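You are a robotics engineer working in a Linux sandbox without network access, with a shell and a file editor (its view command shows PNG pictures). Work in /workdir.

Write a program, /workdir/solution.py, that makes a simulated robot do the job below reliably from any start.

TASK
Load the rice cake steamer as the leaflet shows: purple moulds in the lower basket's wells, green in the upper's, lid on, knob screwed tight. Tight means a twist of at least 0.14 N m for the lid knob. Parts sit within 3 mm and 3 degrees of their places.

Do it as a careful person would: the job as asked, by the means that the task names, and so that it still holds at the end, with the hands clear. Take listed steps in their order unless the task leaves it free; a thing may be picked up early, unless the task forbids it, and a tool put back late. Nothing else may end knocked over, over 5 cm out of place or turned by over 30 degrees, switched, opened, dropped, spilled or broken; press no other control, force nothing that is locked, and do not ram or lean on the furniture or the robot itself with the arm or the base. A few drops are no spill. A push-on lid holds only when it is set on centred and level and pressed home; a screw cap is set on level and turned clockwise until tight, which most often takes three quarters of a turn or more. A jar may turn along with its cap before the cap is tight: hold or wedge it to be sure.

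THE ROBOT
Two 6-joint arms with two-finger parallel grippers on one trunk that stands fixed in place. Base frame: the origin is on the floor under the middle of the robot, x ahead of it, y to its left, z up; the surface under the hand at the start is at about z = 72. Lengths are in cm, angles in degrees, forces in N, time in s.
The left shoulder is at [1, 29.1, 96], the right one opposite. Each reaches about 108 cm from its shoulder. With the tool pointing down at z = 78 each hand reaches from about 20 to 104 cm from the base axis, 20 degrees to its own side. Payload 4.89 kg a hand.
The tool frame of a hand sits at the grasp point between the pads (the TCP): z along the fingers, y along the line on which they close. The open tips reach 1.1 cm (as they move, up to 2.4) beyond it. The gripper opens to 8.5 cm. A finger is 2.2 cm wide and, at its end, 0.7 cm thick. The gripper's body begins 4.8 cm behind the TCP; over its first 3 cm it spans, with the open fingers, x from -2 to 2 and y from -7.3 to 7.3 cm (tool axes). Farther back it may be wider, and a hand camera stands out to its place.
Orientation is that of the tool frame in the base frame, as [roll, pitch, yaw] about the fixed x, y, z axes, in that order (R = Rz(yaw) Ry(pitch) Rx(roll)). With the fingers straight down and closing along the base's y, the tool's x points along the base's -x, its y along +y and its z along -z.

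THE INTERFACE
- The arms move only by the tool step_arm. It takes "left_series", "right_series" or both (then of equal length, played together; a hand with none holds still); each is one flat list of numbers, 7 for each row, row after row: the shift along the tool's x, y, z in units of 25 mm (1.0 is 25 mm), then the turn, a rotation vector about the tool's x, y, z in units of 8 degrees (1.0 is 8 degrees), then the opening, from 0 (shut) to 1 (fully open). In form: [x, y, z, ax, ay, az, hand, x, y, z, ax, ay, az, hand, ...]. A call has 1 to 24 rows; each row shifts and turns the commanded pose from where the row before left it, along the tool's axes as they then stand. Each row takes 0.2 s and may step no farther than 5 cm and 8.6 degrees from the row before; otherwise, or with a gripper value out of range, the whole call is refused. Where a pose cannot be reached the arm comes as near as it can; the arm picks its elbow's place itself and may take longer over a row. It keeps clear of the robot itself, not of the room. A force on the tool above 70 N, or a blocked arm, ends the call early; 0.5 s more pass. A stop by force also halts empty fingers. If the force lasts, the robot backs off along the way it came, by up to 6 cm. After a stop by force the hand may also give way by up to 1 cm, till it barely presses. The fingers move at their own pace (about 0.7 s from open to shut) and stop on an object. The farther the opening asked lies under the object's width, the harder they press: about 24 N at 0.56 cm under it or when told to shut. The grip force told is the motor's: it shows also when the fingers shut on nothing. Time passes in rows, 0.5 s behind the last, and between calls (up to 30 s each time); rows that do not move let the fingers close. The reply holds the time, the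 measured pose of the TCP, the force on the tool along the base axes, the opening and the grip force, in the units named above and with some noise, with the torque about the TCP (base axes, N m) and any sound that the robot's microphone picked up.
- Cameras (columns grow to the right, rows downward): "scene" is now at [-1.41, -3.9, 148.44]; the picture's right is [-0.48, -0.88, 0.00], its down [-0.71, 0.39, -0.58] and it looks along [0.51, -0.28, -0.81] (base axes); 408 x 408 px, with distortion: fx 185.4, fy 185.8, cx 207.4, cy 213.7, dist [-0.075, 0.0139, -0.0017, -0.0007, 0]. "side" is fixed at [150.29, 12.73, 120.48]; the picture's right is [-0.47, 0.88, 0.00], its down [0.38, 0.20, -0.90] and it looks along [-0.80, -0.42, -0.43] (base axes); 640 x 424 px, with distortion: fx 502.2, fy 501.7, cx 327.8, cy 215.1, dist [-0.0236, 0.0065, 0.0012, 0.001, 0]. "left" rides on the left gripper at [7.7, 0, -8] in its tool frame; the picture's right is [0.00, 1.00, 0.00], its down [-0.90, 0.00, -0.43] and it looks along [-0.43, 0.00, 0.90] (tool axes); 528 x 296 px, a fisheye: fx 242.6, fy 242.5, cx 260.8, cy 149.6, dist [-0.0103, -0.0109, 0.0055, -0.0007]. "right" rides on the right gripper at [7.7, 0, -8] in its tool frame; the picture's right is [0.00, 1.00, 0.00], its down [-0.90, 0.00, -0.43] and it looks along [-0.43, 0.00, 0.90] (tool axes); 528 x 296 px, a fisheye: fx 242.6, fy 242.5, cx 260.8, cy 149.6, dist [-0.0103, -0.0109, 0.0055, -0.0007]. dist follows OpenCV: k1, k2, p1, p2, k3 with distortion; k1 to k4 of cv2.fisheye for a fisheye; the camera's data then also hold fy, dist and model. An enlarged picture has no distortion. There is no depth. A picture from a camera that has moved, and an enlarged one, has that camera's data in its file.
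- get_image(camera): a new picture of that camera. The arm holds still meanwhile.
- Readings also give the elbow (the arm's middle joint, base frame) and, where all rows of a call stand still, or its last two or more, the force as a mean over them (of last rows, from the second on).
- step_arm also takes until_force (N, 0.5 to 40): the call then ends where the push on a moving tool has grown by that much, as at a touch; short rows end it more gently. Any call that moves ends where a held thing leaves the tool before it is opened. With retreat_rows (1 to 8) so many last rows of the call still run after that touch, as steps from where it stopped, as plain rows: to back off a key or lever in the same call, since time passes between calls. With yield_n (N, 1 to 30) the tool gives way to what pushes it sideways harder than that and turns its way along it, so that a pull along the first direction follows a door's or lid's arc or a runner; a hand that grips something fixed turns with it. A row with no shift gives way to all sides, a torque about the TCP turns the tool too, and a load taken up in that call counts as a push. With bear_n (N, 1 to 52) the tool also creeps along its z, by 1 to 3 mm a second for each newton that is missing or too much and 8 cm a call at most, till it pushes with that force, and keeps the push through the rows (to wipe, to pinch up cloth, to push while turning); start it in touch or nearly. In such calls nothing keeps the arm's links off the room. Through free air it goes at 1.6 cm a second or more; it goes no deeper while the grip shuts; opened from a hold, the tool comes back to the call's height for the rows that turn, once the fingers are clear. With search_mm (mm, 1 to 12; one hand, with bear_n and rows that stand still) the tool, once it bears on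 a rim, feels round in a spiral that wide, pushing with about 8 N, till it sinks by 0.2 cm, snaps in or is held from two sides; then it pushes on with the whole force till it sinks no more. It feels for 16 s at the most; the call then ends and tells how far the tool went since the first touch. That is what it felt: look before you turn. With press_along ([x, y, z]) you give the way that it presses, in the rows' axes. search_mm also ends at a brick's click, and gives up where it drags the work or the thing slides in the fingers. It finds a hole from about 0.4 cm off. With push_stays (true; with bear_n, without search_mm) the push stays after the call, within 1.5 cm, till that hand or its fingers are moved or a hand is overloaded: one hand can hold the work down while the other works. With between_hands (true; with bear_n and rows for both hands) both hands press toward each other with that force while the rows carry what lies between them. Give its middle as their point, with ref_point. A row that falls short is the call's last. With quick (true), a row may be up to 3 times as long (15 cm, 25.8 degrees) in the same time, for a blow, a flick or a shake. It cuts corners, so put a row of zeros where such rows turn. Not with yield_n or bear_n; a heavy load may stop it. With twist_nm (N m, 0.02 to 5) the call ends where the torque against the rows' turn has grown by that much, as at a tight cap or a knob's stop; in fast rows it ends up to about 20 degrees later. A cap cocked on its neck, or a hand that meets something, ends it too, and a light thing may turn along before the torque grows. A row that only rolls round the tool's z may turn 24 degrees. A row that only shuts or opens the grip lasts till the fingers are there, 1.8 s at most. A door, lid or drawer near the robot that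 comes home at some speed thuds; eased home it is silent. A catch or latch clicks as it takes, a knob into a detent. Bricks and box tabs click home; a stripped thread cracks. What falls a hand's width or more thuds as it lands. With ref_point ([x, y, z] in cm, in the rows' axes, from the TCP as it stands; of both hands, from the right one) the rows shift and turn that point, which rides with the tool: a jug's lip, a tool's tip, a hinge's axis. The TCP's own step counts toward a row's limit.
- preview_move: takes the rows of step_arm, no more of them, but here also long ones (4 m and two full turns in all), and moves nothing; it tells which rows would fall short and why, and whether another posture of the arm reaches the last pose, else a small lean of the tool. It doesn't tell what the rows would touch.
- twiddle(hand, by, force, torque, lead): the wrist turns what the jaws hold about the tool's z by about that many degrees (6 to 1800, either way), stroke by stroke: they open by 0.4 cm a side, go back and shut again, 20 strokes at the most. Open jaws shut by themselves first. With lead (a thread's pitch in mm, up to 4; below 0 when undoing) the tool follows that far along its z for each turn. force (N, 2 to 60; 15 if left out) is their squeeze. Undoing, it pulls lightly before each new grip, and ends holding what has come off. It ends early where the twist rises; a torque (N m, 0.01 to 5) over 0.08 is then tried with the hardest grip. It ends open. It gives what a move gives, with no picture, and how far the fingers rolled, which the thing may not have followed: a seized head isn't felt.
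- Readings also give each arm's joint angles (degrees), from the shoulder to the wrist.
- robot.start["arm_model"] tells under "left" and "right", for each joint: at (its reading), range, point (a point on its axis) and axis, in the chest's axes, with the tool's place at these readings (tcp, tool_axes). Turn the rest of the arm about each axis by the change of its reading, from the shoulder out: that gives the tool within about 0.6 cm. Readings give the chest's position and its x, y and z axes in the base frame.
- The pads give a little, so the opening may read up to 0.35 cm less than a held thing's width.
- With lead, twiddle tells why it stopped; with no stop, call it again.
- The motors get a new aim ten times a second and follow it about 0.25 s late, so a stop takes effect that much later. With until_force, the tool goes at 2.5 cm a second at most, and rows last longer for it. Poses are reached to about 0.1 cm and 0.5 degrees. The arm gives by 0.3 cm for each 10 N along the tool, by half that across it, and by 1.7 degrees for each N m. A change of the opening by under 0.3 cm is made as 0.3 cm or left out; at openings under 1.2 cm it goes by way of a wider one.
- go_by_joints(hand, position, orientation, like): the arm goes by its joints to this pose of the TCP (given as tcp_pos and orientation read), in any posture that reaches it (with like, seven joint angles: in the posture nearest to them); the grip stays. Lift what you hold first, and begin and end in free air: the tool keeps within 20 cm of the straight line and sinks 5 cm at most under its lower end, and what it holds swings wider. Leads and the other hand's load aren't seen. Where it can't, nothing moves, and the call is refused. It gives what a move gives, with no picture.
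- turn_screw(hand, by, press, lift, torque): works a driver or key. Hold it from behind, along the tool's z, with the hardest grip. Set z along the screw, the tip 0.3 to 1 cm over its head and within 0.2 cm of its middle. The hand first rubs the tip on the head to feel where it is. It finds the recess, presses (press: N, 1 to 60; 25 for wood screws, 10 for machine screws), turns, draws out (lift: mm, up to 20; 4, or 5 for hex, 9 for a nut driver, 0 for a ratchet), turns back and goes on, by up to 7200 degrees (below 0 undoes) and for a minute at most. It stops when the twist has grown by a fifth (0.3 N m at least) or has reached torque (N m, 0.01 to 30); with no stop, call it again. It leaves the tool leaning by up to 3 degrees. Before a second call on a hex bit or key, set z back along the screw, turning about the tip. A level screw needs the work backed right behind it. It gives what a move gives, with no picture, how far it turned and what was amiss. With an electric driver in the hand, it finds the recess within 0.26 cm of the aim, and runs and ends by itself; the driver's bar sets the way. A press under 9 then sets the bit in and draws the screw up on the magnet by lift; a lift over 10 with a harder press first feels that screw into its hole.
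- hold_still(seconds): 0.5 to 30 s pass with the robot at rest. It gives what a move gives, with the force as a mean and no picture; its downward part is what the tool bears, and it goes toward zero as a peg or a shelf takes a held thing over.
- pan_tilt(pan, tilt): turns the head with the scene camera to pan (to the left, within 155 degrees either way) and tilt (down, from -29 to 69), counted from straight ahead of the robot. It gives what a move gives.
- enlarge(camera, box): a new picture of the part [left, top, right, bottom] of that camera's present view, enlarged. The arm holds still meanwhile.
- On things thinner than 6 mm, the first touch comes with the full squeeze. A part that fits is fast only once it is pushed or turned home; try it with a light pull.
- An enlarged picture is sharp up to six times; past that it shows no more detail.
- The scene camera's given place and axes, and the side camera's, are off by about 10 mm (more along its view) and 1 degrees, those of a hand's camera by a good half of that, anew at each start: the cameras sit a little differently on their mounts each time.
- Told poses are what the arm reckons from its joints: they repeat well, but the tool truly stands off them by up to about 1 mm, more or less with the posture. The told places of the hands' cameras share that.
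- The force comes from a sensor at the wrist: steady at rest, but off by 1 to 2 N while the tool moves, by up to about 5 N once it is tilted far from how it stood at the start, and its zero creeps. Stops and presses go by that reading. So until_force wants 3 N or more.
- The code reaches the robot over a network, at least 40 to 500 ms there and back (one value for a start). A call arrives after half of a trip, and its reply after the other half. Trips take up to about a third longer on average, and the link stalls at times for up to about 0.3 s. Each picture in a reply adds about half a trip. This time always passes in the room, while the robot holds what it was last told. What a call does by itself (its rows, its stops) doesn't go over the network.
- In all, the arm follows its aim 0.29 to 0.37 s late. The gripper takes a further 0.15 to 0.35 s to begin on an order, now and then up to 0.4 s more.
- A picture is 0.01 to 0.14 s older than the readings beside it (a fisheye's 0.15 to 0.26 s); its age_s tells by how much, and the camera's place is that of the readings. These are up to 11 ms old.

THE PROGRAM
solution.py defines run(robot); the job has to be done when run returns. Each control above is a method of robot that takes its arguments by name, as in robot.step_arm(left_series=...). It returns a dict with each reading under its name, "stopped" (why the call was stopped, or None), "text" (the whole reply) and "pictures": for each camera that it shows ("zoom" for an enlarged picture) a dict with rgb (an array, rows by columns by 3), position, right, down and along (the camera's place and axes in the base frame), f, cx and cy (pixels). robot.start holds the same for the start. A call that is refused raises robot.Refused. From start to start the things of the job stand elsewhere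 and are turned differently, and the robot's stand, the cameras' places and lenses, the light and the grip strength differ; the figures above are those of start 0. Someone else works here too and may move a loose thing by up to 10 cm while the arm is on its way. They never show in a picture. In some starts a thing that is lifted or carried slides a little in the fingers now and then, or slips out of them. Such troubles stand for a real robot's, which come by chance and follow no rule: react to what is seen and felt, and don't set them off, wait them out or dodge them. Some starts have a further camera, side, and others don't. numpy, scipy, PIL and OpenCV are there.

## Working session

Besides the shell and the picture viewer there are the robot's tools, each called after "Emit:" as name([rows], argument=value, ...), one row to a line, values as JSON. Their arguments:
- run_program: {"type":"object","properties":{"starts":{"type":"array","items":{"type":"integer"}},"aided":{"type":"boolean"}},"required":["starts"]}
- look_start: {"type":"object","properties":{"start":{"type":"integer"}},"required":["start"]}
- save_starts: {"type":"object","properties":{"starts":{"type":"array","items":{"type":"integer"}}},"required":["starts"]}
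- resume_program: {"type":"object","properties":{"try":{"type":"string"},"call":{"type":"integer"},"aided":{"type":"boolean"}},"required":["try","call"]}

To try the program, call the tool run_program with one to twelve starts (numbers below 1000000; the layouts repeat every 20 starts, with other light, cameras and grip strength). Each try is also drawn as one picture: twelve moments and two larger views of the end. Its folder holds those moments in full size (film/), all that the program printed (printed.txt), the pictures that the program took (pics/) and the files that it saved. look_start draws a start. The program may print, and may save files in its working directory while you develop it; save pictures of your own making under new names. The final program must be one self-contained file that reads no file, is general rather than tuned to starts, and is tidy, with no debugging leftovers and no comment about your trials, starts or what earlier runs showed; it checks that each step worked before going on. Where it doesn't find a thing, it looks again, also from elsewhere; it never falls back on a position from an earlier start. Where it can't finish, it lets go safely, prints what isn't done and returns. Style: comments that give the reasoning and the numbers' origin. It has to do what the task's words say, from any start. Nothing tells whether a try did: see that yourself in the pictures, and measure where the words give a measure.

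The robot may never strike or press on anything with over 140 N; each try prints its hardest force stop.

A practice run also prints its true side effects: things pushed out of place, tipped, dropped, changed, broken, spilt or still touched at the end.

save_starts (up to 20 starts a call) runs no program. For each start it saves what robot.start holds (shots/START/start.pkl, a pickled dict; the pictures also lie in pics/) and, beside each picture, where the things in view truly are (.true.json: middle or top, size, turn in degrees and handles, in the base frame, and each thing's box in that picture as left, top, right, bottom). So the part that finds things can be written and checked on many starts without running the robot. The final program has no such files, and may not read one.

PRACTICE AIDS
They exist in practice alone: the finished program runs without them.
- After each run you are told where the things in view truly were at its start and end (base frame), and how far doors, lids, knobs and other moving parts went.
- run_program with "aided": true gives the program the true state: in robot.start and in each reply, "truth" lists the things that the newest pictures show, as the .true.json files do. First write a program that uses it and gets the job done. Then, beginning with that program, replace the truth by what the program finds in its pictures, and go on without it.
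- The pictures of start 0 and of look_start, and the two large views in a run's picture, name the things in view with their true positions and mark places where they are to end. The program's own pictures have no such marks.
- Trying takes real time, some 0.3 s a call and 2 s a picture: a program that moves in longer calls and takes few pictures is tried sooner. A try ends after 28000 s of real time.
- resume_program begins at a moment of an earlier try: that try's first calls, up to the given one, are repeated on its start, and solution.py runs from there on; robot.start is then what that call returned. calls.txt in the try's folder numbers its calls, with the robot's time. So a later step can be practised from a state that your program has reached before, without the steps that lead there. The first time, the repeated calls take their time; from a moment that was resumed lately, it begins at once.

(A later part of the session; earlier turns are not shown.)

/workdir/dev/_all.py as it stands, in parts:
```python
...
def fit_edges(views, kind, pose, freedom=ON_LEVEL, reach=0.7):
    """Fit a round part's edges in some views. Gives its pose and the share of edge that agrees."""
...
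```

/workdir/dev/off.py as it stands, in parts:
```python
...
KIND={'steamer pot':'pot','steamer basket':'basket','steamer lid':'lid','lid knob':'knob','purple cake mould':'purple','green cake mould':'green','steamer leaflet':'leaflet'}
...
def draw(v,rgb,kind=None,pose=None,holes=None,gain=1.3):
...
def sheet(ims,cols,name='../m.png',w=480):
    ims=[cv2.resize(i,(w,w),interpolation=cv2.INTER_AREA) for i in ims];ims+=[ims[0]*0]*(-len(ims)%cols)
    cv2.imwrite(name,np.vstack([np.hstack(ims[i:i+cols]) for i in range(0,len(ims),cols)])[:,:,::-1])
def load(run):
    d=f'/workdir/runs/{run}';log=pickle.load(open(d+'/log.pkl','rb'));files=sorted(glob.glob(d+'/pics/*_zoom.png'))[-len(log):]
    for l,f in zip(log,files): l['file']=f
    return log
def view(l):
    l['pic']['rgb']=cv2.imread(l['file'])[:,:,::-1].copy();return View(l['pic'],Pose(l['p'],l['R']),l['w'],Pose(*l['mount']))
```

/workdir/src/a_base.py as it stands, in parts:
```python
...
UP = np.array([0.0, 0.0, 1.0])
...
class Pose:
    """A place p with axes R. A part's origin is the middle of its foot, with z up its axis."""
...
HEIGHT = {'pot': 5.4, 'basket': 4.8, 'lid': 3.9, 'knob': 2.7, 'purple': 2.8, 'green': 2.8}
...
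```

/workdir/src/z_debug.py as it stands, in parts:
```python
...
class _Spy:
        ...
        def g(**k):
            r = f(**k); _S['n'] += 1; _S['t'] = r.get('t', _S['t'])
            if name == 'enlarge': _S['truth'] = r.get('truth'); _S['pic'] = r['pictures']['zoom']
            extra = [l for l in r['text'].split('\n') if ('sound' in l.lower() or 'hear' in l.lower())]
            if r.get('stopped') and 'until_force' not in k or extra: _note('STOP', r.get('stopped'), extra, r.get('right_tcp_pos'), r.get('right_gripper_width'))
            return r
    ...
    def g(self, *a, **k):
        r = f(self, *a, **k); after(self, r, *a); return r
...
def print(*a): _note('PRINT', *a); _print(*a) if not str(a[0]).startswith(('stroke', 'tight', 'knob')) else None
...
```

Emit:
run_program(starts=[0,1,2,3,4,7,9,10], aided=true)

```text
start 0: the program ran to its end; ended at 522 s after 262 calls; force stops 0; side effects: none; picture: runs/019_start0/film.png
truly, at the start (base frame, cm): steamer pot middle [72.0, -32.7, 74.7], turned -180.0 degrees; steamer basket middle [96.0, -35.2, 74.4], turned 146.0 degrees; purple cake mould middle [84.6, -13.7, 73.4], turned 46.0 degrees; purple cake mould middle [92.3, -18.3, 73.4], turned 155.0 degrees; purple cake mould middle [61.3, -17.7, 73.4], turned -158.0 degrees; purple cake mould middle [70.8, -12.0, 73.4], turned -73.0 degrees; purple cake mould middle [54.3, -18.4, 73.4], turned -86.0 degrees; steamer basket middle [47.6, -35.7, 74.4], turned -145.0 degrees; green cake mould middle [53.9, -12.3, 73.4], turned -174.0 degrees; green cake mould middle [74.6, -20.5, 73.4], turned 90.0 degrees; green cake mould middle [29.7, -17.2, 73.4], turned 1.0 degrees; green cake mould middle [35.8, -14.7, 73.4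], turned 57.0 degrees; green cake mould middle [45.4, -12.4, 73.4], turned -64.0 degrees; steamer lid middle [107.1, -18.5, 73.9], turned 176.0 degrees; lid knob middle [43.6, -53.0, 73.4], turned 131.0 degrees; steamer leaflet middle [73.2, -54.2, 85.3], turned 180.0 degrees
truly, at the end (base frame, cm): steamer pot middle [72.1, -32.7, 74.7], turned 180.0 degrees; steamer basket middle [72.2, -32.6, 79.1], turned 180.0 degrees; purple cake mould middle [76.7, -34.1, 78.5], turned 145.0 degrees; purple cake mould middle [72.2, -37.3, 78.5], turned 175.0 degrees; purple cake mould middle [69.4, -28.8, 78.5], turned -78.0 degrees; purple cake mould middle [74.9, -28.8, 78.5], turned -13.0 degrees; purple cake mould middle [67.7, -34.1, 78.5], turned -27.0 degrees; steamer basket middle [72.2, -32.8, 83.2], turned -180.0 degrees; green cake mould middle [76.7, -34.2, 82.6], turned -74.0 degrees; green cake mould middle [72.2, -37.5, 82.6], turned 89.0 degrees; green cake mould middle [67.8, -34.3, 82.6], turned 60.0 degrees; green cake mould middle [69.5, -29.1, 82.6], turned -43.0 degrees; green cake mould middle [75.0, -29.0, 82.6], turned -4.0 degrees; steamer lid middle [72.2, -32.8, 86.8], turned 179.0 degrees; lid knob middle [72.2, -32.8, 89.1], turned 5.0 degrees; steamer leaflet middle [73.2, -54.2, 85.3], turned 180.0 degrees
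The steamer is loaded and closed.

start 1: the program ran to its end; ended at 584 s after 290 calls; force stops 0; side effects: none; picture: runs/019_start1/film.png
truly, at the start (base frame, cm): steamer pot middle [72.0, -32.7, 74.7], turned -180.0 degrees; steamer basket middle [95.5, -35.7, 74.4], turned 140.0 degrees; purple cake mould middle [62.0, -12.8, 73.4], turned 79.0 degrees; purple cake mould middle [78.5, -13.0, 73.4], turned -64.0 degrees; purple cake mould middle [94.4, -12.8, 73.4], turned -48.0 degrees; purple cake mould middle [68.3, -18.7, 73.4], turned -180.0 degrees; purple cake mould middle [55.5, -13.1, 73.4], turned -83.0 degrees; steamer basket middle [48.4, -32.8, 74.4], turned -149.0 degrees; green cake mould middle [29.9, -16.9, 73.4], turned 10.0 degrees; green cake mould middle [78.0, -19.3, 73.4], turned 97.0 degrees; green cake mould middle [30.3, -38.1, 73.4], turned -104.0 degrees; green cake mould middle [46.3, -11.9, 73.4], turned -9.0 degrees; green cake mould middle [30.1, -31.0, 73.4], turned -36.0 degrees; steamer lid middle [109.2, -20.0, 73.9], turned -179.0 degrees; lid knob middle [37.3, -15.2, 73.4], turned -79.0 degrees; steamer leaflet middle [72.0, -53.8, 85.3], turned -180.0 degrees
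truly, at the end (base frame, cm): steamer pot middle [72.1, -32.6, 74.7], turned 180.0 degrees; steamer basket middle [72.2, -32.6, 79.1], turned 180.0 degrees; purple cake mould middle [69.5, -28.8, 78.5], turned 169.0 degrees; purple cake mould middle [76.7, -34.0, 78.5], turned 35.0 degrees; purple cake mould middle [72.2, -37.1, 78.5], turned -27.0 degrees; purple cake mould middle [74.9, -28.9, 78.5], turned 110.0 degrees; purple cake mould middle [67.7, -34.1, 78.5], turned 157.0 degrees; steamer basket middle [72.1, -32.5, 83.2], turned 180.0 degrees; green cake mould middle [74.9, -28.9, 82.6], turned -27.0 degrees; green cake mould middle [72.2, -37.2, 82.6], turned 77.0 degrees; green cake mould middle [67.6, -34.0, 82.6], turned -85.0 degrees; green cake mould middle [76.6, -34.0, 82.6], turned 61.0 degrees; green cake mould middle [69.3, -28.8, 82.6], turned -137.0 degrees; steamer lid middle [72.2, -32.4, 86.8], turned -171.0 degrees; lid knob middle [72.2, -32.4, 89.1], turned -172.0 degrees; steamer leaflet middle [72.0, -53.8, 85.3], turned -180.0 degrees
Trying again: the lid is not where it was
Trying again: the fingers missed the green mould
Trying again: the green mould is not where it was
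The steamer is loaded and closed.

start 2: the program ran to its end; ended at 225 s after 115 calls; force stops 0; side effects: rs lid is still touched; picture: runs/019_start2/film.png
truly, at the start (base frame, cm): steamer pot middle [72.0, -32.7, 74.7], turned -180.0 degrees; steamer basket middle [96.6, -34.9, 74.4], turned 146.0 degrees; purple cake mould middle [78.3, -17.5, 73.4], turned 80.0 degrees; purple cake mould middle [84.6, -17.4, 73.4], turned 78.0 degrees; purple cake mould middle [96.2, -11.1, 73.4], turned -146.0 degrees; purple cake mould middle [70.5, -18.5, 73.4], turned -167.0 degrees; purple cake mould middle [86.1, -10.3, 73.4], turned -97.0 degrees; steamer basket middle [48.5, -35.9, 74.4], turned -142.0 degrees; green cake mould middle [53.5, -15.7, 73.4], turned 17.0 degrees; green cake mould middle [63.1, -11.9, 73.4], turned -48.0 degrees; green cake mould middle [34.1, -18.0, 73.4], turned -13.0 degrees; green cake mould middle [33.1, -54.5, 73.4], turned -32.0 degrees; green cake mould middle [70.4, -11.6, 73.4], turned -17.0 degrees; steamer lid middle [109.2, -17.6, 73.9], turned 178.0 degrees; lid knob middle [30.9, -25.0, 73.4], turned 139.0 degrees; steamer leaflet middle [72.0, -53.8, 85.3], turned -180.0 degrees
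truly, at the end (base frame, cm): steamer pot middle [72.0, -32.7, 74.7], turned -180.0 degrees; steamer basket middle [72.1, -32.7, 79.1], turned 180.0 degrees; purple cake mould middle [69.5, -28.9, 78.5], turned 14.0 degrees; purple cake mould middle [74.9, -28.9, 78.5], turned 139.0 degrees; purple cake mould middle [72.1, -37.4, 78.8], turned 71.0 degrees; purple cake mould middle [67.7, -34.1, 78.5], turned -87.0 degrees; purple cake mould middle [76.6, -34.1, 78.5], turned 153.0 degrees; steamer basket middle [48.5, -35.9, 74.4], turned -142.0 degrees; green cake mould middle [53.5, -15.7, 73.4], turned 17.0 degrees; green cake mould middle [63.1, -11.9, 73.4], turned -48.0 degrees; green cake mould middle [34.1, -18.0, 73.4], turned -13.0 degrees; green cake mould middle [33.1, -54.5, 73.4], turned -32.0 degrees; green cake mould middle [70.4, -11.6, 73.4], turned -17.0 degrees; steamer lid middle [109.1, -17.5, 76.9], turned 178.0 degrees; lid knob middle [30.9, -25.0, 73.4], turned 139.0 degrees; folded blue t-shirt middle [134.7, -27.5, 74.0], turned -179.0 degrees
Stopped: no free way for the arm. Not done: the upper basket, the green moulds, the lid, the knob.

start 3: the program ran to its end; ended at 480 s after 250 calls; force stops 0; side effects: none; picture: runs/019_start3/film.png
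truly, at the start (base frame, cm): steamer pot middle [72.0, -32.7, 74.7], turned -180.0 degrees; steamer basket middle [95.2, -35.9, 74.4], turned 142.0 degrees; purple cake mould middle [87.8, -12.6, 73.4], turned -118.0 degrees; purple cake mould middle [90.0, -18.9, 73.4], turned 180.0 degrees; purple cake mould middle [59.0, -11.8, 73.4], turned -173.0 degrees; purple cake mould middle [67.1, -11.7, 73.4], turned 172.0 degrees; purple cake mould middle [72.7, -19.3, 73.4], turned 172.0 degrees; steamer basket middle [47.7, -35.5, 74.4], turned -147.0 degrees; green cake mould middle [39.3, -13.9, 73.4], turned 130.0 degrees; green cake mould middle [55.1, -18.2, 73.4], turned -47.0 degrees; green cake mould middle [30.0, -22.8, 73.4], turned -15.0 degrees; green cake mould middle [30.7, -33.1, 73.4], turned 175.0 degrees; green cake mould middle [74.7, -11.4, 73.4], turned 165.0 degrees; steamer lid middle [108.7, -17.7, 73.9], turned 178.0 degrees; lid knob middle [45.8, -14.9, 73.4], turned -131.0 degrees; steamer leaflet middle [77.7, -54.7, 85.3], turned -180.0 degrees
truly, at the end (base frame, cm): steamer pot middle [72.0, -32.7, 74.7], turned -180.0 degrees; steamer basket middle [72.0, -32.7, 79.1], turned -180.0 degrees; purple cake mould middle [76.4, -34.1, 78.5], turned -16.0 degrees; purple cake mould middle [72.0, -37.4, 78.5], turned -160.0 degrees; purple cake mould middle [67.7, -34.1, 78.5], turned 67.0 degrees; purple cake mould middle [69.2, -28.8, 78.5], turned 72.0 degrees; purple cake mould middle [74.7, -28.9, 78.5], turned 132.0 degrees; steamer basket middle [72.0, -32.8, 83.2], turned 180.0 degrees; green cake mould middle [74.8, -29.0, 82.6], turned -170.0 degrees; green cake mould middle [76.5, -34.2, 82.6], turned -153.0 degrees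; green cake mould middle [69.4, -29.1, 82.6], turned 64.0 degrees; green cake mould middle [67.5, -34.2, 82.6], turned -135.0 degrees; green cake mould middle [72.0, -37.4, 82.6], turned 115.0 degrees; steamer lid middle [72.1, -32.7, 86.8], turned -171.0 degrees; lid knob middle [42.1, -20.6, 73.4], turned -106.0 degrees
Trying again: the fingers missed the knob
Trying again: the knob is not where it was
Trying again: the knob slipped from the fingers
Stopped: held. Not done: the knob.

start 4: the program ran to its end; ended at 555 s after 257 calls; force stops 0; side effects: none; picture: runs/019_start4/film.png
truly, at the start (base frame, cm): steamer pot middle [72.0, -32.7, 74.7], turned -180.0 degrees; steamer basket middle [96.5, -35.2, 74.4], turned 140.0 degrees; purple cake mould middle [72.6, -12.1, 73.4], turned -112.0 degrees; purple cake mould middle [93.3, -16.4, 73.4], turned 138.0 degrees; purple cake mould middle [75.7, -19.2, 73.4], turned -58.0 degrees; purple cake mould middle [84.5, -12.8, 73.4], turned -98.0 degrees; purple cake mould middle [55.5, -15.8, 73.4], turned -162.0 degrees; steamer basket middle [48.5, -35.9, 74.4], turned -142.0 degrees; green cake mould middle [30.9, -14.0, 73.4], turned 138.0 degrees; green cake mould middle [62.2, -12.6, 73.4], turned 119.0 degrees; green cake mould middle [43.5, -18.0, 73.4], turned 152.0 degrees; green cake mould middle [30.7, -32.2, 73.4], turned -80.0 degrees; green cake mould middle [39.2, -10.8, 73.4], turned 150.0 degrees; steamer lid middle [107.2, -19.7, 73.9], turned -180.0 degrees; lid knob middle [28.9, -23.8, 73.4], turned -107.0 degrees; steamer leaflet middle [72.0, -53.8, 85.3], turned -180.0 degrees
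truly, at the end (base frame, cm): steamer pot middle [72.0, -32.7, 74.7], turned 180.0 degrees; steamer basket middle [72.1, -32.6, 79.1], turned 180.0 degrees; purple cake mould middle [69.4, -29.0, 78.5], turned -31.0 degrees; purple cake mould middle [72.1, -37.3, 78.5], turned 118.0 degrees; purple cake mould middle [74.8, -29.0, 78.5], turned -86.0 degrees; purple cake mould middle [76.6, -34.1, 78.5], turned -29.0 degrees; purple cake mould middle [67.8, -34.0, 78.5], turned -107.0 degrees; steamer basket middle [72.2, -32.6, 83.2], turned 179.0 degrees; green cake mould middle [69.4, -28.9, 82.6], turned -142.0 degrees; green cake mould middle [72.1, -37.3, 82.6], turned 68.0 degrees; green cake mould middle [75.0, -28.9, 82.6], turned -149.0 degrees; green cake mould middle [67.7, -34.0, 82.6], turned -31.0 degrees; green cake mould middle [76.6, -34.1, 82.6], turned -149.0 degrees; steamer lid middle [72.2, -32.6, 86.8], turned 177.0 degrees; lid knob middle [72.2, -32.6, 89.1], turned 170.0 degrees; steamer leaflet middle [72.0, -53.8, 85.3], turned -180.0 degrees
The steamer is loaded and closed.

start 7: the program ran to its end; ended at 552 s after 265 calls; force stops 0; side effects: none; picture: runs/019_start7/film.png
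truly, at the start (base frame, cm): steamer pot middle [72.0, -32.7, 74.7], turned -180.0 degrees; steamer basket middle [96.6, -35.6, 74.4], turned 148.0 degrees; purple cake mould middle [86.2, -18.1, 73.4], turned 166.0 degrees; purple cake mould middle [76.0, -11.1, 73.4], turned -61.0 degrees; purple cake mould middle [67.5, -13.6, 73.4], turned -123.0 degrees; purple cake mould middle [76.4, -19.9, 73.4], turned -121.0 degrees; purple cake mould middle [57.6, -15.9, 73.4], turned -132.0 degrees; steamer basket middle [48.5, -35.9, 74.4], turned -142.0 degrees; green cake mould middle [36.6, -10.4, 73.4], turned -49.0 degrees; green cake mould middle [30.5, -42.1, 73.4], turned -156.0 degrees; green cake mould middle [43.7, -14.2, 73.4], turned -117.0 degrees; green cake mould middle [29.1, -10.6, 73.4], turned -126.0 degrees; green cake mould middle [49.9, -13.0, 73.4], turned 177.0 degrees; steamer lid middle [105.6, -18.5, 73.9], turned -180.0 degrees; lid knob middle [29.9, -34.4, 73.4], turned 0.0 degrees; steamer leaflet middle [72.0, -53.8, 85.3], turned -180.0 degrees
truly, at the end (base frame, cm): steamer pot middle [72.0, -32.7, 74.7], turned 180.0 degrees; steamer basket middle [72.0, -32.8, 79.1], turned 180.0 degrees; purple cake mould middle [72.0, -37.5, 78.5], turned -175.0 degrees; purple cake mould middle [76.5, -34.2, 78.5], turned 39.0 degrees; purple cake mould middle [69.5, -29.1, 78.5], turned 136.0 degrees; purple cake mould middle [74.8, -29.1, 78.5], turned -151.0 degrees; purple cake mould middle [67.6, -34.2, 78.5], turned -72.0 degrees; steamer basket middle [72.0, -32.8, 83.2], turned 179.0 degrees; green cake mould middle [74.7, -29.0, 82.6], turned 10.0 degrees; green cake mould middle [67.6, -34.1, 82.6], turned -126.0 degrees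; green cake mould middle [76.4, -34.3, 82.6], turned 132.0 degrees; green cake mould middle [69.3, -29.0, 82.6], turned 134.0 degrees; green cake mould middle [71.9, -37.4, 82.6], turned 128.0 degrees; steamer lid middle [72.1, -32.8, 86.8], turned -177.0 degrees; lid knob middle [72.1, -32.8, 89.1], turned -110.0 degrees; steamer leaflet middle [72.0, -53.8, 85.3], turned -180.0 degrees
The steamer is loaded and closed.

start 9: the program ran to its end; ended at 628 s after 278 calls; force stops 0; side effects: none; picture: runs/019_start9/film.png
truly, at the start (base frame, cm): steamer pot middle [72.0, -27.7, 74.7], turned -180.0 degrees; steamer basket middle [98.1, -30.6, 74.4], turned 140.0 degrees; purple cake mould middle [88.7, -12.9, 73.4], turned 74.0 degrees; purple cake mould middle [72.5, -11.2, 73.4], turned 82.0 degrees; purple cake mould middle [55.0, -13.0, 73.4], turned 16.0 degrees; purple cake mould middle [78.8, -10.1, 73.4], turned 94.0 degrees; purple cake mould middle [62.3, -14.2, 73.4], turned 174.0 degrees; steamer basket middle [48.5, -30.9, 74.4], turned -142.0 degrees; green cake mould middle [35.0, -10.0, 73.4], turned -18.0 degrees; green cake mould middle [42.2, -12.9, 73.4], turned 45.0 degrees; green cake mould middle [65.6, -7.3, 73.4], turned 29.0 degrees; green cake mould middle [28.3, -8.3, 73.4], turned -25.0 degrees; green cake mould middle [57.1, -6.3, 73.4], turned 168.0 degrees; steamer lid middle [107.6, -13.4, 73.9], turned -176.0 degrees; lid knob middle [31.0, -34.0, 73.4], turned -133.0 degrees; steamer leaflet middle [72.0, -48.9, 85.3], turned -180.0 degrees
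truly, at the end (base frame, cm): steamer pot middle [72.0, -27.7, 74.7], turned -180.0 degrees; steamer basket middle [71.9, -27.5, 79.1], turned -180.0 degrees; purple cake mould middle [72.0, -32.2, 78.5], turned 55.0 degrees; purple cake mould middle [74.6, -23.7, 78.5], turned 163.0 degrees; purple cake mould middle [67.4, -29.0, 78.5], turned 76.0 degrees; purple cake mould middle [76.4, -28.9, 78.5], turned -155.0 degrees; purple cake mould middle [69.1, -23.7, 78.5], turned -107.0 degrees; steamer basket middle [71.9, -27.5, 83.2], turned 180.0 degrees; green cake mould middle [69.1, -23.7, 82.6], turned 71.0 degrees; green cake mould middle [74.7, -23.7, 82.6], turned 105.0 degrees; green cake mould middle [71.8, -32.1, 82.6], turned -22.0 degrees; green cake mould middle [67.4, -28.9, 82.6], turned 34.0 degrees; green cake mould middle [76.4, -29.0, 82.6], turned 57.0 degrees; steamer lid middle [71.9, -27.5, 86.8], turned -168.0 degrees; lid knob middle [71.9, -27.5, 89.1], turned 139.0 degrees; steamer leaflet middle [72.0, -48.9, 85.3], turned -180.0 degrees
The steamer is loaded and closed.

start 10: the program ran to its end; ended at 515 s after 261 calls; force stops 0; side effects: none; picture: runs/019_start10/film.png
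truly, at the start (base frame, cm): steamer pot middle [72.0, -32.7, 74.7], turned -180.0 degrees; steamer basket middle [99.5, -35.1, 74.4], turned 154.0 degrees; purple cake mould middle [86.6, -19.2, 73.4], turned 89.0 degrees; purple cake mould middle [93.1, -12.6, 73.4], turned 155.0 degrees; purple cake mould middle [80.9, -13.0, 73.4], turned 165.0 degrees; purple cake mould middle [50.5, -15.4, 73.4], turned 40.0 degrees; purple cake mould middle [67.7, -17.4, 73.4], turned 165.0 degrees; steamer basket middle [48.3, -33.4, 74.4], turned -147.0 degrees; green cake mould middle [29.5, -24.9, 73.4], turned 88.0 degrees; green cake mould middle [42.0, -13.0, 73.4], turned 107.0 degrees; green cake mould middle [61.2, -15.6, 73.4], turned -155.0 degrees; green cake mould middle [32.4, -13.1, 73.4], turned 147.0 degrees; green cake mould middle [63.8, -9.4, 73.4], turned -3.0 degrees; steamer lid middle [107.2, -19.7, 73.9], turned -180.0 degrees; lid knob middle [30.8, -45.2, 73.4], turned -169.0 degrees; steamer leaflet middle [72.0, -53.8, 85.3], turned -180.0 degrees
truly, at the end (base frame, cm): steamer pot middle [72.1, -32.6, 74.7], turned 179.0 degrees; steamer basket middle [72.1, -32.4, 79.1], turned 180.0 degrees; purple cake mould middle [76.6, -33.9, 78.5], turned 159.0 degrees; purple cake mould middle [72.2, -37.1, 78.5], turned 125.0 degrees; purple cake mould middle [75.0, -28.6, 78.5], turned -135.0 degrees; purple cake mould middle [67.7, -33.8, 78.5], turned 99.0 degrees; purple cake mould middle [69.6, -28.7, 78.5], turned -105.0 degrees; steamer basket middle [72.3, -32.3, 83.2], turned 179.0 degrees; green cake mould middle [68.0, -33.6, 82.6], turned 138.0 degrees; green cake mould middle [75.1, -28.5, 82.6], turned 161.0 degrees; green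 cake mould middle [76.8, -33.8, 82.6], turned -55.0 degrees; green cake mould middle [69.6, -28.5, 82.6], turned 46.0 degrees; green cake mould middle [72.2, -36.9, 82.6], turned 47.0 degrees; steamer lid middle [72.4, -32.3, 86.8], turned -176.0 degrees; lid knob middle [72.4, -32.3, 89.1], turned 102.0 degrees; steamer leaflet middle [72.0, -53.8, 85.3], turned -180.0 degrees
The steamer is loaded and closed.
```

```bash
cd /workdir/runs; echo ---2; sed -n '8,60p' 019_start2/notes.txt | cut -c1-170; echo ---3; tail -12 019_start3/notes.txt | cut -c1-200; echo ---1; grep -B3 -A3 Trying 019_start1/notes.txt | cut -c1-170
```

```text
---2
[44 t92] picked purple [ 96.16 -10.99  72.  ] err [-0.04  0.11  0.  ] tilt 0.0/0 [-0.66  0.    3.9 ] 12.1 3.81
[47 t101] held purple True [-1.33  0.01  4.35] 17.6 err [-0.07  0.31 -0.58] tilt 5.5/0
[47 t101] refit basket err [ 0.05 -0.03  0.  ] tilt 0.0/0 yaw -0.5
[49 t106] lowered True [-0.03 -0.03 -0.03] [0.3 0.4 0.6]
[58 t122] picked purple [ 86.08 -10.32  72.  ] err [-0.02 -0.02  0.  ] tilt 0.0/0 [0.   0.   4.03] 0.1 3.81
[60 t126] held purple True [ 0.11 -0.    4.02] 2.7 err [-0.14 -0.02 -0.01] tilt 3.1/0
[60 t126] refit basket err [0.04 0.03 0.  ] tilt 0.0/0 yaw -0.5
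[62 t131] lowered True [-0.02 -0.02  0.06] [ 0.5 -0.2  0.8]
[71 t146] picked purple [ 84.52 -17.37  72.  ] err [-0.08  0.03  0.  ] tilt 0.0/0 [0.01 0.   3.91] 0.1 3.75
[73 t149] held purple True [-0.02  0.    3.96] 0.2 err [-0.02  0.01 -0.03] tilt 0.1/0
[73 t149] refit basket err [0.01 0.07 0.  ] tilt 0.0/0 yaw -0.6
[75 t154] lowered True [ 0.07  0.   -0.03] [0.5 0.  0.5]
[84 t169] picked purple [ 78.25 -17.5   72.  ] err [-0.05 -0.    0.  ] tilt 0.0/0 [0.05 0.   4.02] 0.1 3.81
[86 t172] held purple True [ 0.13 -0.01  4.08] 0.2 err [-0.05  0.08 -0.11] tilt 0.1/0
[86 t172] refit basket err [-0.05  0.05  0.  ] tilt 0.0/0 yaw -0.5
[88 t177] lowered True [ 0.03  0.01 -0.07] [0.2 0.2 1. ]
[97 t191] picked purple [ 70.46 -18.48  72.  ] err [-0.04  0.02  0.  ] tilt 0.0/0 [-0.    0.    3.94] 0.1 3.81
[99 t195] held purple True [-0.03 -0.01  3.97] 0.1 err [-0.03 -0.05 -0.01] tilt 0.1/0
[99 t195] refit basket err [-0.03 -0.05  0.  ] tilt 0.0/0 yaw -0.6
[101 t200] lowered True [-0.03 -0.   -0.06] [0.5 0.5 0.3]
[105 t206] refit basket err [0.04 0.04 0.  ] tilt 0.0/0 yaw -0.6
[108 t214] refit lid err [0.06 0.1  0.05] tilt 0.0/0
[110 t216] refit lid err [0.05 0.18 0.05] tilt 0.0/0
[115 t225] picked lid [109.25 -17.42  72.  ] err [0.05 0.18 0.05] tilt 0.0/0 [-3.21 -0.    4.54] 44.0 0.57
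[115 t225] PRINT Stopped: no free way for the arm. Not done: the upper basket, the green moulds, the lid, the knob.
---3
[218 t426] held lid True [-1.9   0.01  5.29] 15.8 err [-0.    0.08  0.01] tilt 0.1/0
[220 t431] lowered True [-0.02 -0.05 -0.02] [0.3 0.8 0.4]
[224 t436] refit lid err [-0.08 -0.02  0.02] tilt 0.0/0
[226 t437] refit lid err [-0.09 -0.01  0.02] tilt 0.0/0
[232 t448] PRINT Trying again: the fingers missed the knob
[235 t453] refit lid err [-0.1   0.03  0.02] tilt 0.0/0
[239 t459] PRINT Trying again: the knob is not where it was
[242 t464] refit lid err [-0.08  0.03  0.02] tilt 0.0/0
[249 t477] picked knob [ 38.09 -18.95  71.97] err [-0.01  0.05 -0.08] tilt 0.0/0 [-0.08  0.    3.64] 0.1 3.24
[250 t480] STOP stopped in row 12 (right hand): the held thing left the tool; the commanded pose is now the measured one ['heard: thud'] [43.84, -21.23, 93.91] 0.0
[250 t480] PRINT Trying again: the knob slipped from the fingers
[250 t480] PRINT Stopped: held. Not done: the knob.
---1
[100 t191] lowered True [ 0.04 -0.01  0.03] [-0.4 -0.5  0.7]
[104 t196] refit basket err [ 0.   -0.02  0.05] tilt 0.0/0 yaw 0.0
[106 t200] refit lid None
[108 t205] PRINT Trying again: the lid is not where it was
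[111 t213] refit lid err [0.04 0.15 0.1 ] tilt 0.0/0
[113 t214] refit lid err [0.08 0.11 0.1 ] tilt 0.0/0
[118 t223] picked lid [109.28 -19.89  72.05] err [0.08 0.11 0.1 ] tilt 0.0/0 [-3.07  0.    4.73] 39.9 0.55
--
[163 t302] held green True [ 0.01 -0.04  3.93] 2.9 err [-0.14 -0.03  0.09] tilt 3.1/0
[163 t302] refit basket err [0.02 0.07 0.05] tilt 0.0/0 yaw 0.2
[165 t307] lowered True [ 0.04 -0.06  0.08] [-1.2  0.1  1.3]
[173 t321] PRINT Trying again: the fingers missed the green mould
[178 t327] PRINT Trying again: the green mould is not where it was
[186 t341] picked green [ 29.14 -24.25  72.05] err [-0.06  0.15  0.05] tilt 0.0/0 [0.35 0.   4.02] 6.1 3.8
[188 t346] held green True [ 0.35 -0.06  4.07] 6.3 err [-0.05  0.14 -0.01] tilt 0.3/0
[188 t346] refit basket err [-0.02  0.14  0.05] tilt 0.0/0 yaw 0.1
```

```bash
cd /workdir/runs && for s in 0 1 4 7 9 10; do echo == $s; grep -E "knob|stroke|tight|STOP" 019_start$s/notes.txt | sed -e 's/stopped in row/row/; s/PRINT //' | grep -v "STOP row" | cut -c1-175 | awk 'NR<=5 || /tight/ || /row/' | tail -12; done
```

```text
== 0
[220 t402] picked knob [ 43.66 -52.94  72.02] err [ 0.06  0.06 -0.03] tilt 0.0/0 [0.06 0.   3.65] 0.1 3.28
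[223 t411] held knob True [0.17 0.03 3.59] 1.3 err [0.07 0.03 0.01] tilt 1.2/0
[225 t414] knob touch 0.8781040552067907
[227 t422] knob first None 0.6815483322945397 [0.05 0.09 0.03] [0.6 1.3 6.5]
[233 t442] stroke 0 None [-0.    0.05  2.11] [-0.07  0.16  0.03] [0.8 2.5 8. ] 140.3
[257 t515] stroke 4 row 5 (right hand): the torqu [-0.01  0.03  2.11] [-0.11  0.08 -0.02] [0.6 0.4 0.5] -103.0
[258 t516] tight [0.02 0.03 2.11] [0.   0.2  0.24] [-1.4 -0.5 10.1] 3.28
[259 t517] tight [0.02 0.04 2.11] [-0.06  0.21  0.23] [-1.2  0.  10.5] 3.28
[260 t519] tight [0.07 0.07 2.08] [-0.07  0.08  0.25] [ 0.3  0.1 10.3] 3.23
== 1
[248 t460] picked knob [ 37.26 -15.14  72.05] err [-0.04  0.06 -0.  ] tilt 0.0/0 [-0.05  0.    3.63] 0.1 3.29
[251 t469] held knob True [ 0.01 -0.01  3.61] 1.1 err [0.09 0.01 0.13] tilt 1.3/0
[253 t473] knob touch 0.81984945426548
[255 t482] knob first None 0.7101611957494072 [0.01 0.1  0.04] [-0.3 -0.3  6.6]
[261 t503] stroke 0 None [0.09 0.09 2.13] [0.08 0.09 0.04] [-2.3 -0.4  9.4] 140.2
[285 t576] stroke 4 row 5 (right hand): the torqu [0.08 0.13 2.18] [-0.03  0.01 -0.04] [-0.1  0.4  0.7] -105.2
[286 t577] tight [0.1  0.14 2.18] [-0.03  0.01  0.23] [-2.7 -0.1 11. ] 3.24
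[287 t578] tight [0.11 0.14 2.18] [0.04 0.12 0.24] [-1.6 -0.4 10.8] 3.24
[288 t580] tight [0.12 0.15 2.18] [-0.02  0.01  0.33] [-1.7 -0.5 10.1] 3.24
== 4
[217 t432] picked knob [ 28.93 -23.86  72.06] err [ 0.03 -0.06  0.01] tilt 0.0/0 [0.32 0.   3.62] 5.9 3.19
[220 t443] held knob True [0.49 0.04 3.52] 8.2 err [ 0.07 -0.16  0.15] tilt 2.3/0
[222 t447] knob touch 0.9222338541622719
[224 t456] knob first None 0.6575545063320902 [-0.08 -0.05  0.02] [ 1.1 -2.8  8.5]
[230 t476] stroke 0 None [-0.05  0.    2.08] [0.01 0.06 0.03] [-2.   0.   6.2] 140.6
[254 t549] stroke 4 row 5 (right hand): the torqu [0.01 0.05 2.13] [-0.01  0.03  0.  ] [0.2 0.1 0.3] -93.3
[255 t550] tight [0.08 0.05 2.13] [0.04 0.13 0.25] [-1.2 -0.6 10.6] 3.23
== 7
[223 t427] picked knob [ 29.88 -34.34  72.06] err [-0.02  0.06  0.01] tilt 0.0/0 [0.52 0.   3.6 ] 12.0 3.28
[226 t437] held knob True [0.65 0.02 3.46] 12.1 err [ 0.1  -0.14  0.23] tilt 0.1/0
[228 t440] knob touch 1.1185729313167627
[230 t450] knob first None 0.6115870185264924 [-0.08 -0.01  0.07] [ 0.9 -0.7  5.8]
[236 t469] stroke 0 None [0.02 0.02 2.18] [ 0.01 -0.03  0.03] [-2.  -0.3  6.7] 140.4
[260 t544] stroke 4 row 7 (right hand): the torqu [0.12 0.08 2.09] [ 0.04 -0.21 -0.02] [-0.8 -0.4  0.6] -68.7
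[261 t545] tight [0.17 0.09 2.08] [-0.04 -0.05  0.22] [-1.5 -0.1 10.6] 3.2
[262 t547] tight [0.17 0.09 2.06] [ 0.05 -0.04  0.24] [ 0.  -1.3 10.2] 3.2
[263 t548] tight [0.17 0.11 2.05] [-0.04 -0.15  0.3 ] [-0.3 -0.4 10. ] 3.16
== 9
[237 t495] picked knob [ 31.01 -34.05  71.99] err [ 0.01 -0.05 -0.06] tilt 0.0/0 [0.55 0.   3.54] 11.9 3.2
[240 t505] held knob True [ 0.7  -0.    3.39] 11.8 err [ 0.2  -0.2   0.05] tilt 0.1/0
[242 t510] knob touch 1.0243366080482872
[244 t521] knob first None 0.6356542730610073 [-0.05 -0.14  0.01] [2.6 0.5 7. ]
[250 t544] stroke 0 None [0.05 0.   2.48] [-0.19 -0.13  0.03] [-1.6  0.4  8.6] 140.4
[274 t620] stroke 4 row 5 (right hand): the torqu [0.07 0.01 2.3 ] [-0.11  0.01  0.  ] [0.4 0.8 0.6] -88.5
[275 t622] tight [0.1  0.02 2.3 ] [-0.04  0.16  0.23] [-1.6 -0.2 11.1] 3.28
[276 t624] tight [0.12 0.02 2.3 ] [-0.03  0.12  0.25] [-1.8 -0.2 10.7] 3.28
== 10
[221 t400] picked knob [ 30.94 -45.06  72.07] err [0.14 0.14 0.02] tilt 0.0/0 [0.54 0.   3.56] 12.0 3.28
[224 t410] held knob True [ 0.62 -0.03  3.43] 11.5 err [ 0.21 -0.08  0.18] tilt 0.6/0
[226 t413] knob touch 1.0896116617202551
[228 t422] knob first None 0.5808904869906684 [0.01 0.06 0.06] [1.7 0.7 8.3]
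[234 t439] stroke 0 None [ 0.06 -0.04  2.09] [-0.09 -0.3   0.04] [-3.2 -0.2  7.8] 139.6
[258 t510] stroke 4 row 7 (right hand): the torqu [0.11 0.02 1.97] [ 0.05 -0.1  -0.05] [-0.8 -0.3  0.7] -71.6
[259 t511] tight [0.13 0.03 1.99] [0.   0.   0.25] [-3.4 -0.4 12.1] 3.25
```

```bash
cd /workdir/dev && cat > t11.py <<'E'
from off import *
ims=[]
L=load('019_start2')
for l in L:
    if l['n'] in (47,60,105):
        v=view(l)
        if l['held']:
            k,p,R=l['held'];g=v.tool*Pose(p,R);ims.append(draw(v,l['pic']['rgb'],k,g))
            if l['n']==47:
                T=[t for t in l['truth'] if 'purple' in t['name']];print([(t['centre'],t['tilt']) for t in T][:3], g(1.4*UP))
        else: ims.append(draw(v,l['pic']['rgb']))
L=load('019_start1')
for l in L:
    if l['n']==106:
        v=view(l);k,p,R,_=[q for q in l['parts'] if q[0]=='lid'][0];print(p,[t['centre'] for t in l['truth'] if 'steamer lid' in t['name']]);ims.append(draw(v,l['pic']['rgb'],k,Pose(p,R)))
        print(fit_edges([v],'lid',Pose(p,R),reach=1.5)[1])
sheet(ims,2,w=600)
E
python3 t11.py && ls ../runs/019_start3/film
```

```text
[([78.3, -17.5, 73.4], 0), ([84.6, -17.4, 73.4], 0), ([72.0, -37.2, 84.9], 0)] [ 72.02 -37.31  84.89]
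[108.58 -20.04  72.05] [[109.2, -20.0, 73.9]]
0.6458333333333334
00_0s.png
01_30s.png
02_58s.png
03_79s.png
04_100s.png
05_128s.png
06_161s.png
07_204s.png
08_256s.png
09_319s.png
10_399s.png
11_480s.png
```

View /workdir/m.png

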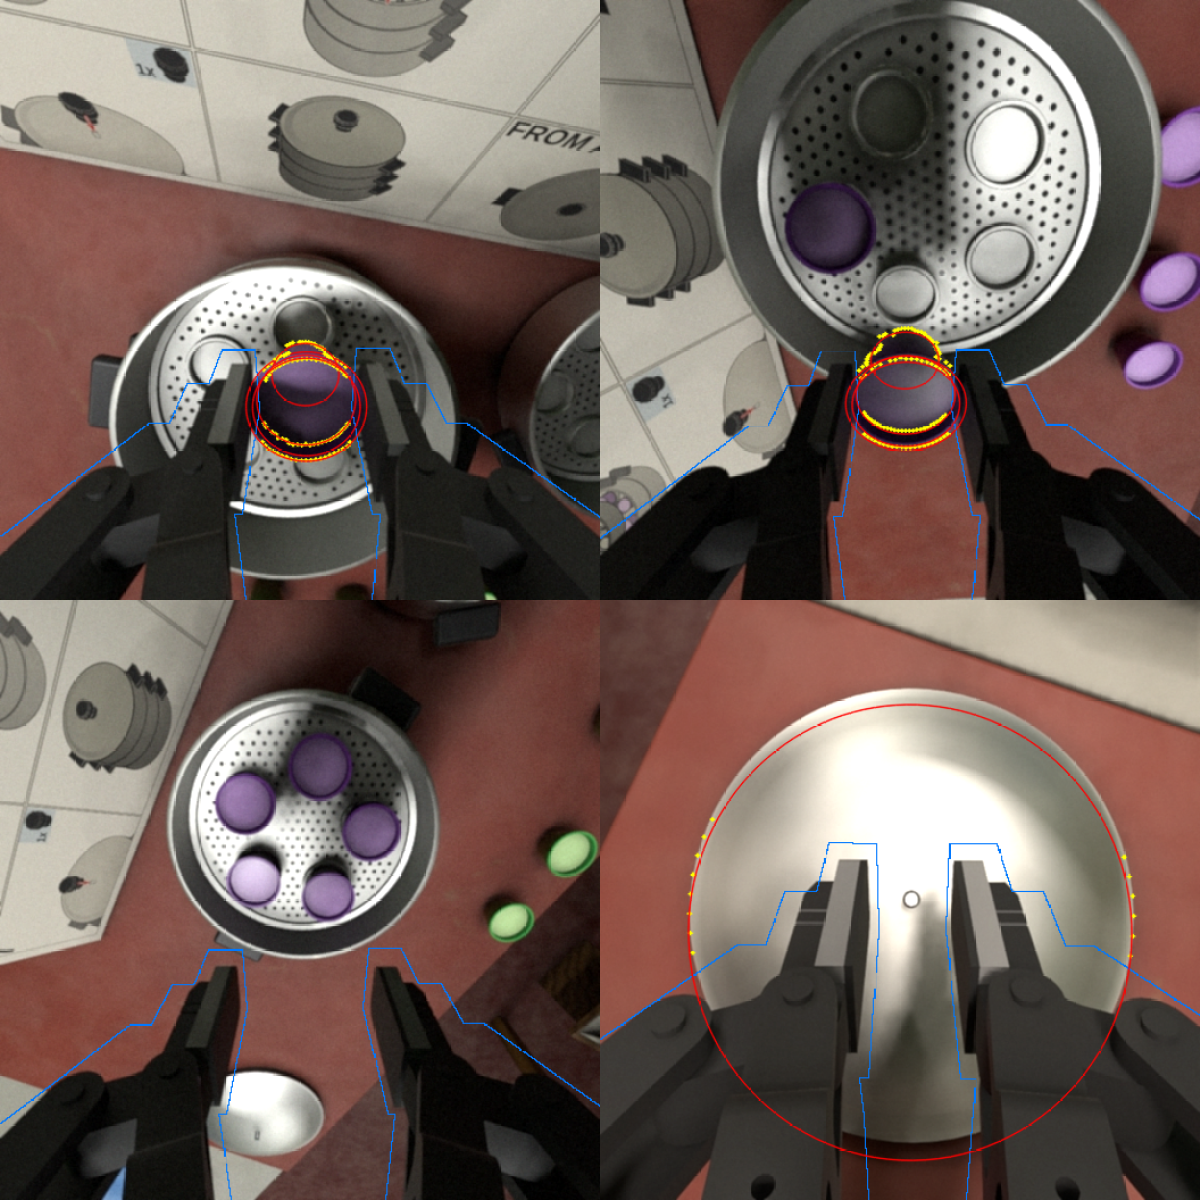

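View /workdir/runs/019_start3/film/11_480s.png

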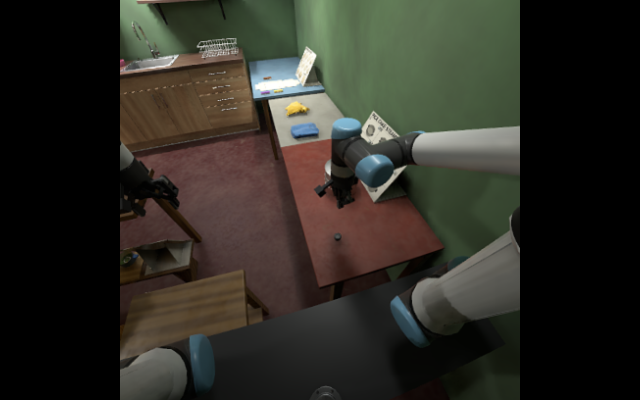

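```bash
cd /workdir/dev && cat > t12.py <<'E'
from off import *
import os
for d in sorted(glob.glob('../runs/'+sys.argv[1]+'*')):
    L=pickle.load(open(d+'/log.pkl','rb'));out=[];E=[]
    for l in L:
        if l['held'] and l['truth']:
            k,p,R=l['held'];tool=Pose(l['p'],l['R']);g=tool*Pose(p,R);c=g(HEIGHT[k]/2*UP)
            T=[t for t in l['truth'] if KIND.get(t['name'])==k]
            if not T: continue
            t=min(T,key=lambda t:np.linalg.norm(t['centre']-c));e=(t['centre']-c)@tool.R;E.append(e)
            if np.linalg.norm(e)>.25 or abs(t['tilt']-g.tilt)>1.5: out.append(f"{l['n']} {k} {e} tilt {t['tilt']}/{g.tilt:.0f}")
    print(os.path.basename(d),np.std(E,0),out)
E
python3 t12.py 019; python3 t12.py 012; python3 - <<'E'
import pickle
L=pickle.load(open('/workdir/runs/019_start3/log.pkl','rb'))
print([t for t in L[-1]['truth'] if 'knob' in t['name']])
E
```

```text
019_start0 [0.05 0.07 0.05] []
019_start1 [0.04 0.03 0.04] []
019_start10 [0.08 0.06 0.22] ['90 purple [-0.26  0.12  0.15] tilt 2/0', '121 basket [-0.02  0.08  0.83] tilt 0/0', '162 green [-0.03  0.07  0.49] tilt 0/0']
019_start2 [0.05 0.02 0.05] []
019_start3 [0.05 0.06 0.08] []
019_start4 [0.02 0.04 0.11] ['72 purple [-0.01  0.02  0.46] tilt 0/0']
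019_start7 [0.09 0.02 0.07] ['91 purple [-0.33 -0.02  0.28] tilt 3/0']
019_start9 [0.08 0.05 0.05] ['90 purple [-0.35  0.06  0.16] tilt 2/0']
012_start0 [0.05 0.06 0.07] []
012_start3 [0.05 0.03 0.04] []
012_start5 [0.04 0.04 0.04] []
012_start7 [0.04 0.03 0.04] []
[{'name': 'lid knob', 'centre': [38.1, -19.0, 73.4], 'size': [3.3, 3.3, 2.7], 'yaw': -132.0, 'tilt': 0, 'foot_top_z': [72.0, 74.7]}]
```

```bash
cd /workdir/runs && for s in 7 9 10; do grep -E "^\[(8[0-9]|9[0-4]) " 019_start$s/notes.txt | cut -c1-150; sed -n 82,91p 019_start$s/calls.txt | awk '{printf "%s:%s ",$2,substr($4,1,4)}'; echo; done; grep -E "^\[(11[5-9]|12[0-9]|16[0-5]) " 019_start10/notes.txt | cut -c1-150;  grep -E "^\[(7[0-5]) " 019_start4/notes.txt | cut -c1-150
```

```text
[83 t158] picked purple [ 67.52 -13.6   72.06] err [ 0.02 -0.    0.06] tilt 0.0/0 [-0.01  0.    3.97] 0.1 3.8
[86 t167] held purple True [0.34 0.02 3.76] 2.5 err [ 0.19 -0.18  0.26] tilt 2.4/0
[86 t167] refit basket err [-0.02  0.06  0.06] tilt 0.0/0 yaw 0.5
[88 t171] lowered False [ 0.03 -0.02  0.74] [ 0.  -0.9  1.3]
[91 t174] held purple True [-0.42  0.01  4.34] 3.4 err [-0.23  0.19 -0.3 ] tilt 5.9/3
[91 t174] refit basket err [-0.03  0.08  0.06] tilt 0.0/0 yaw 0.4
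[93 t179] lowered True [-0.01  0.04  0.04] [-0.4 -0.3 -0.1]
156.3:step 158.1:step 163.7:step 167.1:step 167.2:enla 169.2:step 171.1:step 172.7:step 174.3:step 174.4:enla 
[83 t175] picked purple [ 62.32 -14.26  71.99] err [ 0.02 -0.06 -0.01] tilt 0.0/0 [0.01 0.   3.92] 0.1 3.8
[85 t179] held purple True [ 0.32 -0.02  3.77] 2.2 err [ 0.25 -0.22  0.13] tilt 2.5/0
[85 t179] refit basket err [ 0.03  0.02 -0.01] tilt 0.0/0 yaw -0.1
[87 t184] lowered False [ 0.03 -0.05  0.57] [ 0.  -0.5  0.1]
[90 t188] held purple True [ 0.18 -0.01  3.87] 1.5 err [ 0.21 -0.1   0.05] tilt 0.8/2
[90 t188] refit basket err [-0.04 -0.06 -0.01] tilt 0.0/0 yaw 0.2
[92 t193] lowered True [ 0.02 -0.02  0.08] [ 0.6 -0.8  1.3]
173.2:step 175.2:step 178.9:step 179.3:enla 181.5:step 184.0:step 185.7:step 187.5:step 187.8:enla 190.3:step 
[83 t154] picked purple [ 67.77 -17.35  72.07] err [0.07 0.05 0.07] tilt 0.0/0 [0.06 0.   3.97] 0.2 3.8
[85 t158] held purple True [ 0.35 -0.03  3.84] 2.3 err [ 0.2  -0.12  0.18] tilt 2.1/0
[85 t158] refit basket err [0.08 0.17 0.07] tilt 0.0/0 yaw -0.0
[87 t162] lowered False [ 0.09 -0.05  0.57] [-0.1 -0.5 -0.2]
[90 t165] held purple True [-0.13 -0.04  4.22] 1.0 err [-0.02  0.19 -0.23] tilt 3.1/2
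[90 t165] refit basket err [0.11 0.17 0.07] tilt 0.0/0 yaw 0.1
[92 t170] lowered True [ 0.01 -0.01 -0.21] [ 0.2 -0.6  0.2]
152.0:step 153.7:step 157.6:step 157.7:enla 159.6:step 161.8:step 163.3:step 164.8:step 164.9:enla 166.8:step 
[119 t217] picked basket [ 48.49 -33.31  72.07] err [0.19 0.09 0.07] tilt 0.0/0 yaw 0.7 [-0.06 -8.3   4.33] 0.1 0.39
[121 t220] held basket True [-0.01 -8.29  5.17] 0.6 err [ 0.04  0.08 -0.02] tilt 0.7/0 yaw 0.1
[123 t225] lowered True [ 0.05 -0.03 -0.08] [-0.4 -0.6  0.4]
[127 t230] refit basket err [0.05 0.09 0.07] tilt 0.0/0 yaw 0.1
[160 t290] picked green [ 41.98 -12.91  72.07] err [-0.02  0.09  0.07] tilt 0.0/0 [0.13 0.   3.96] 0.4 3.8
[162 t294] held green True [ 0.06 -0.02  4.39] 0.5 err [ 0.1  -0.01  0.06] tilt 0.2/0
[162 t294] refit basket err [0.09 0.08 0.07] tilt 0.0/0 yaw 0.0
[164 t299] lowered True [-0.    0.04  0.  ] [0.  0.  0.5]
[70 t148] picked purple [ 75.67 -19.2   72.06] err [-0.03 -0.    0.06] tilt 0.0/0 [-0.02  0.    3.94] 0.1 3.76
[72 t150] held purple True [0.1  0.01 4.27] 1.0 err [0.04 0.1  0.13] tilt 0.9/0
[72 t150] refit basket err [0.05 0.05 0.06] tilt 0.0/0 yaw 0.2
[74 t156] lowered True [-0.02  0.01  0.07] [-0.2 -0.1  0.8]
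```

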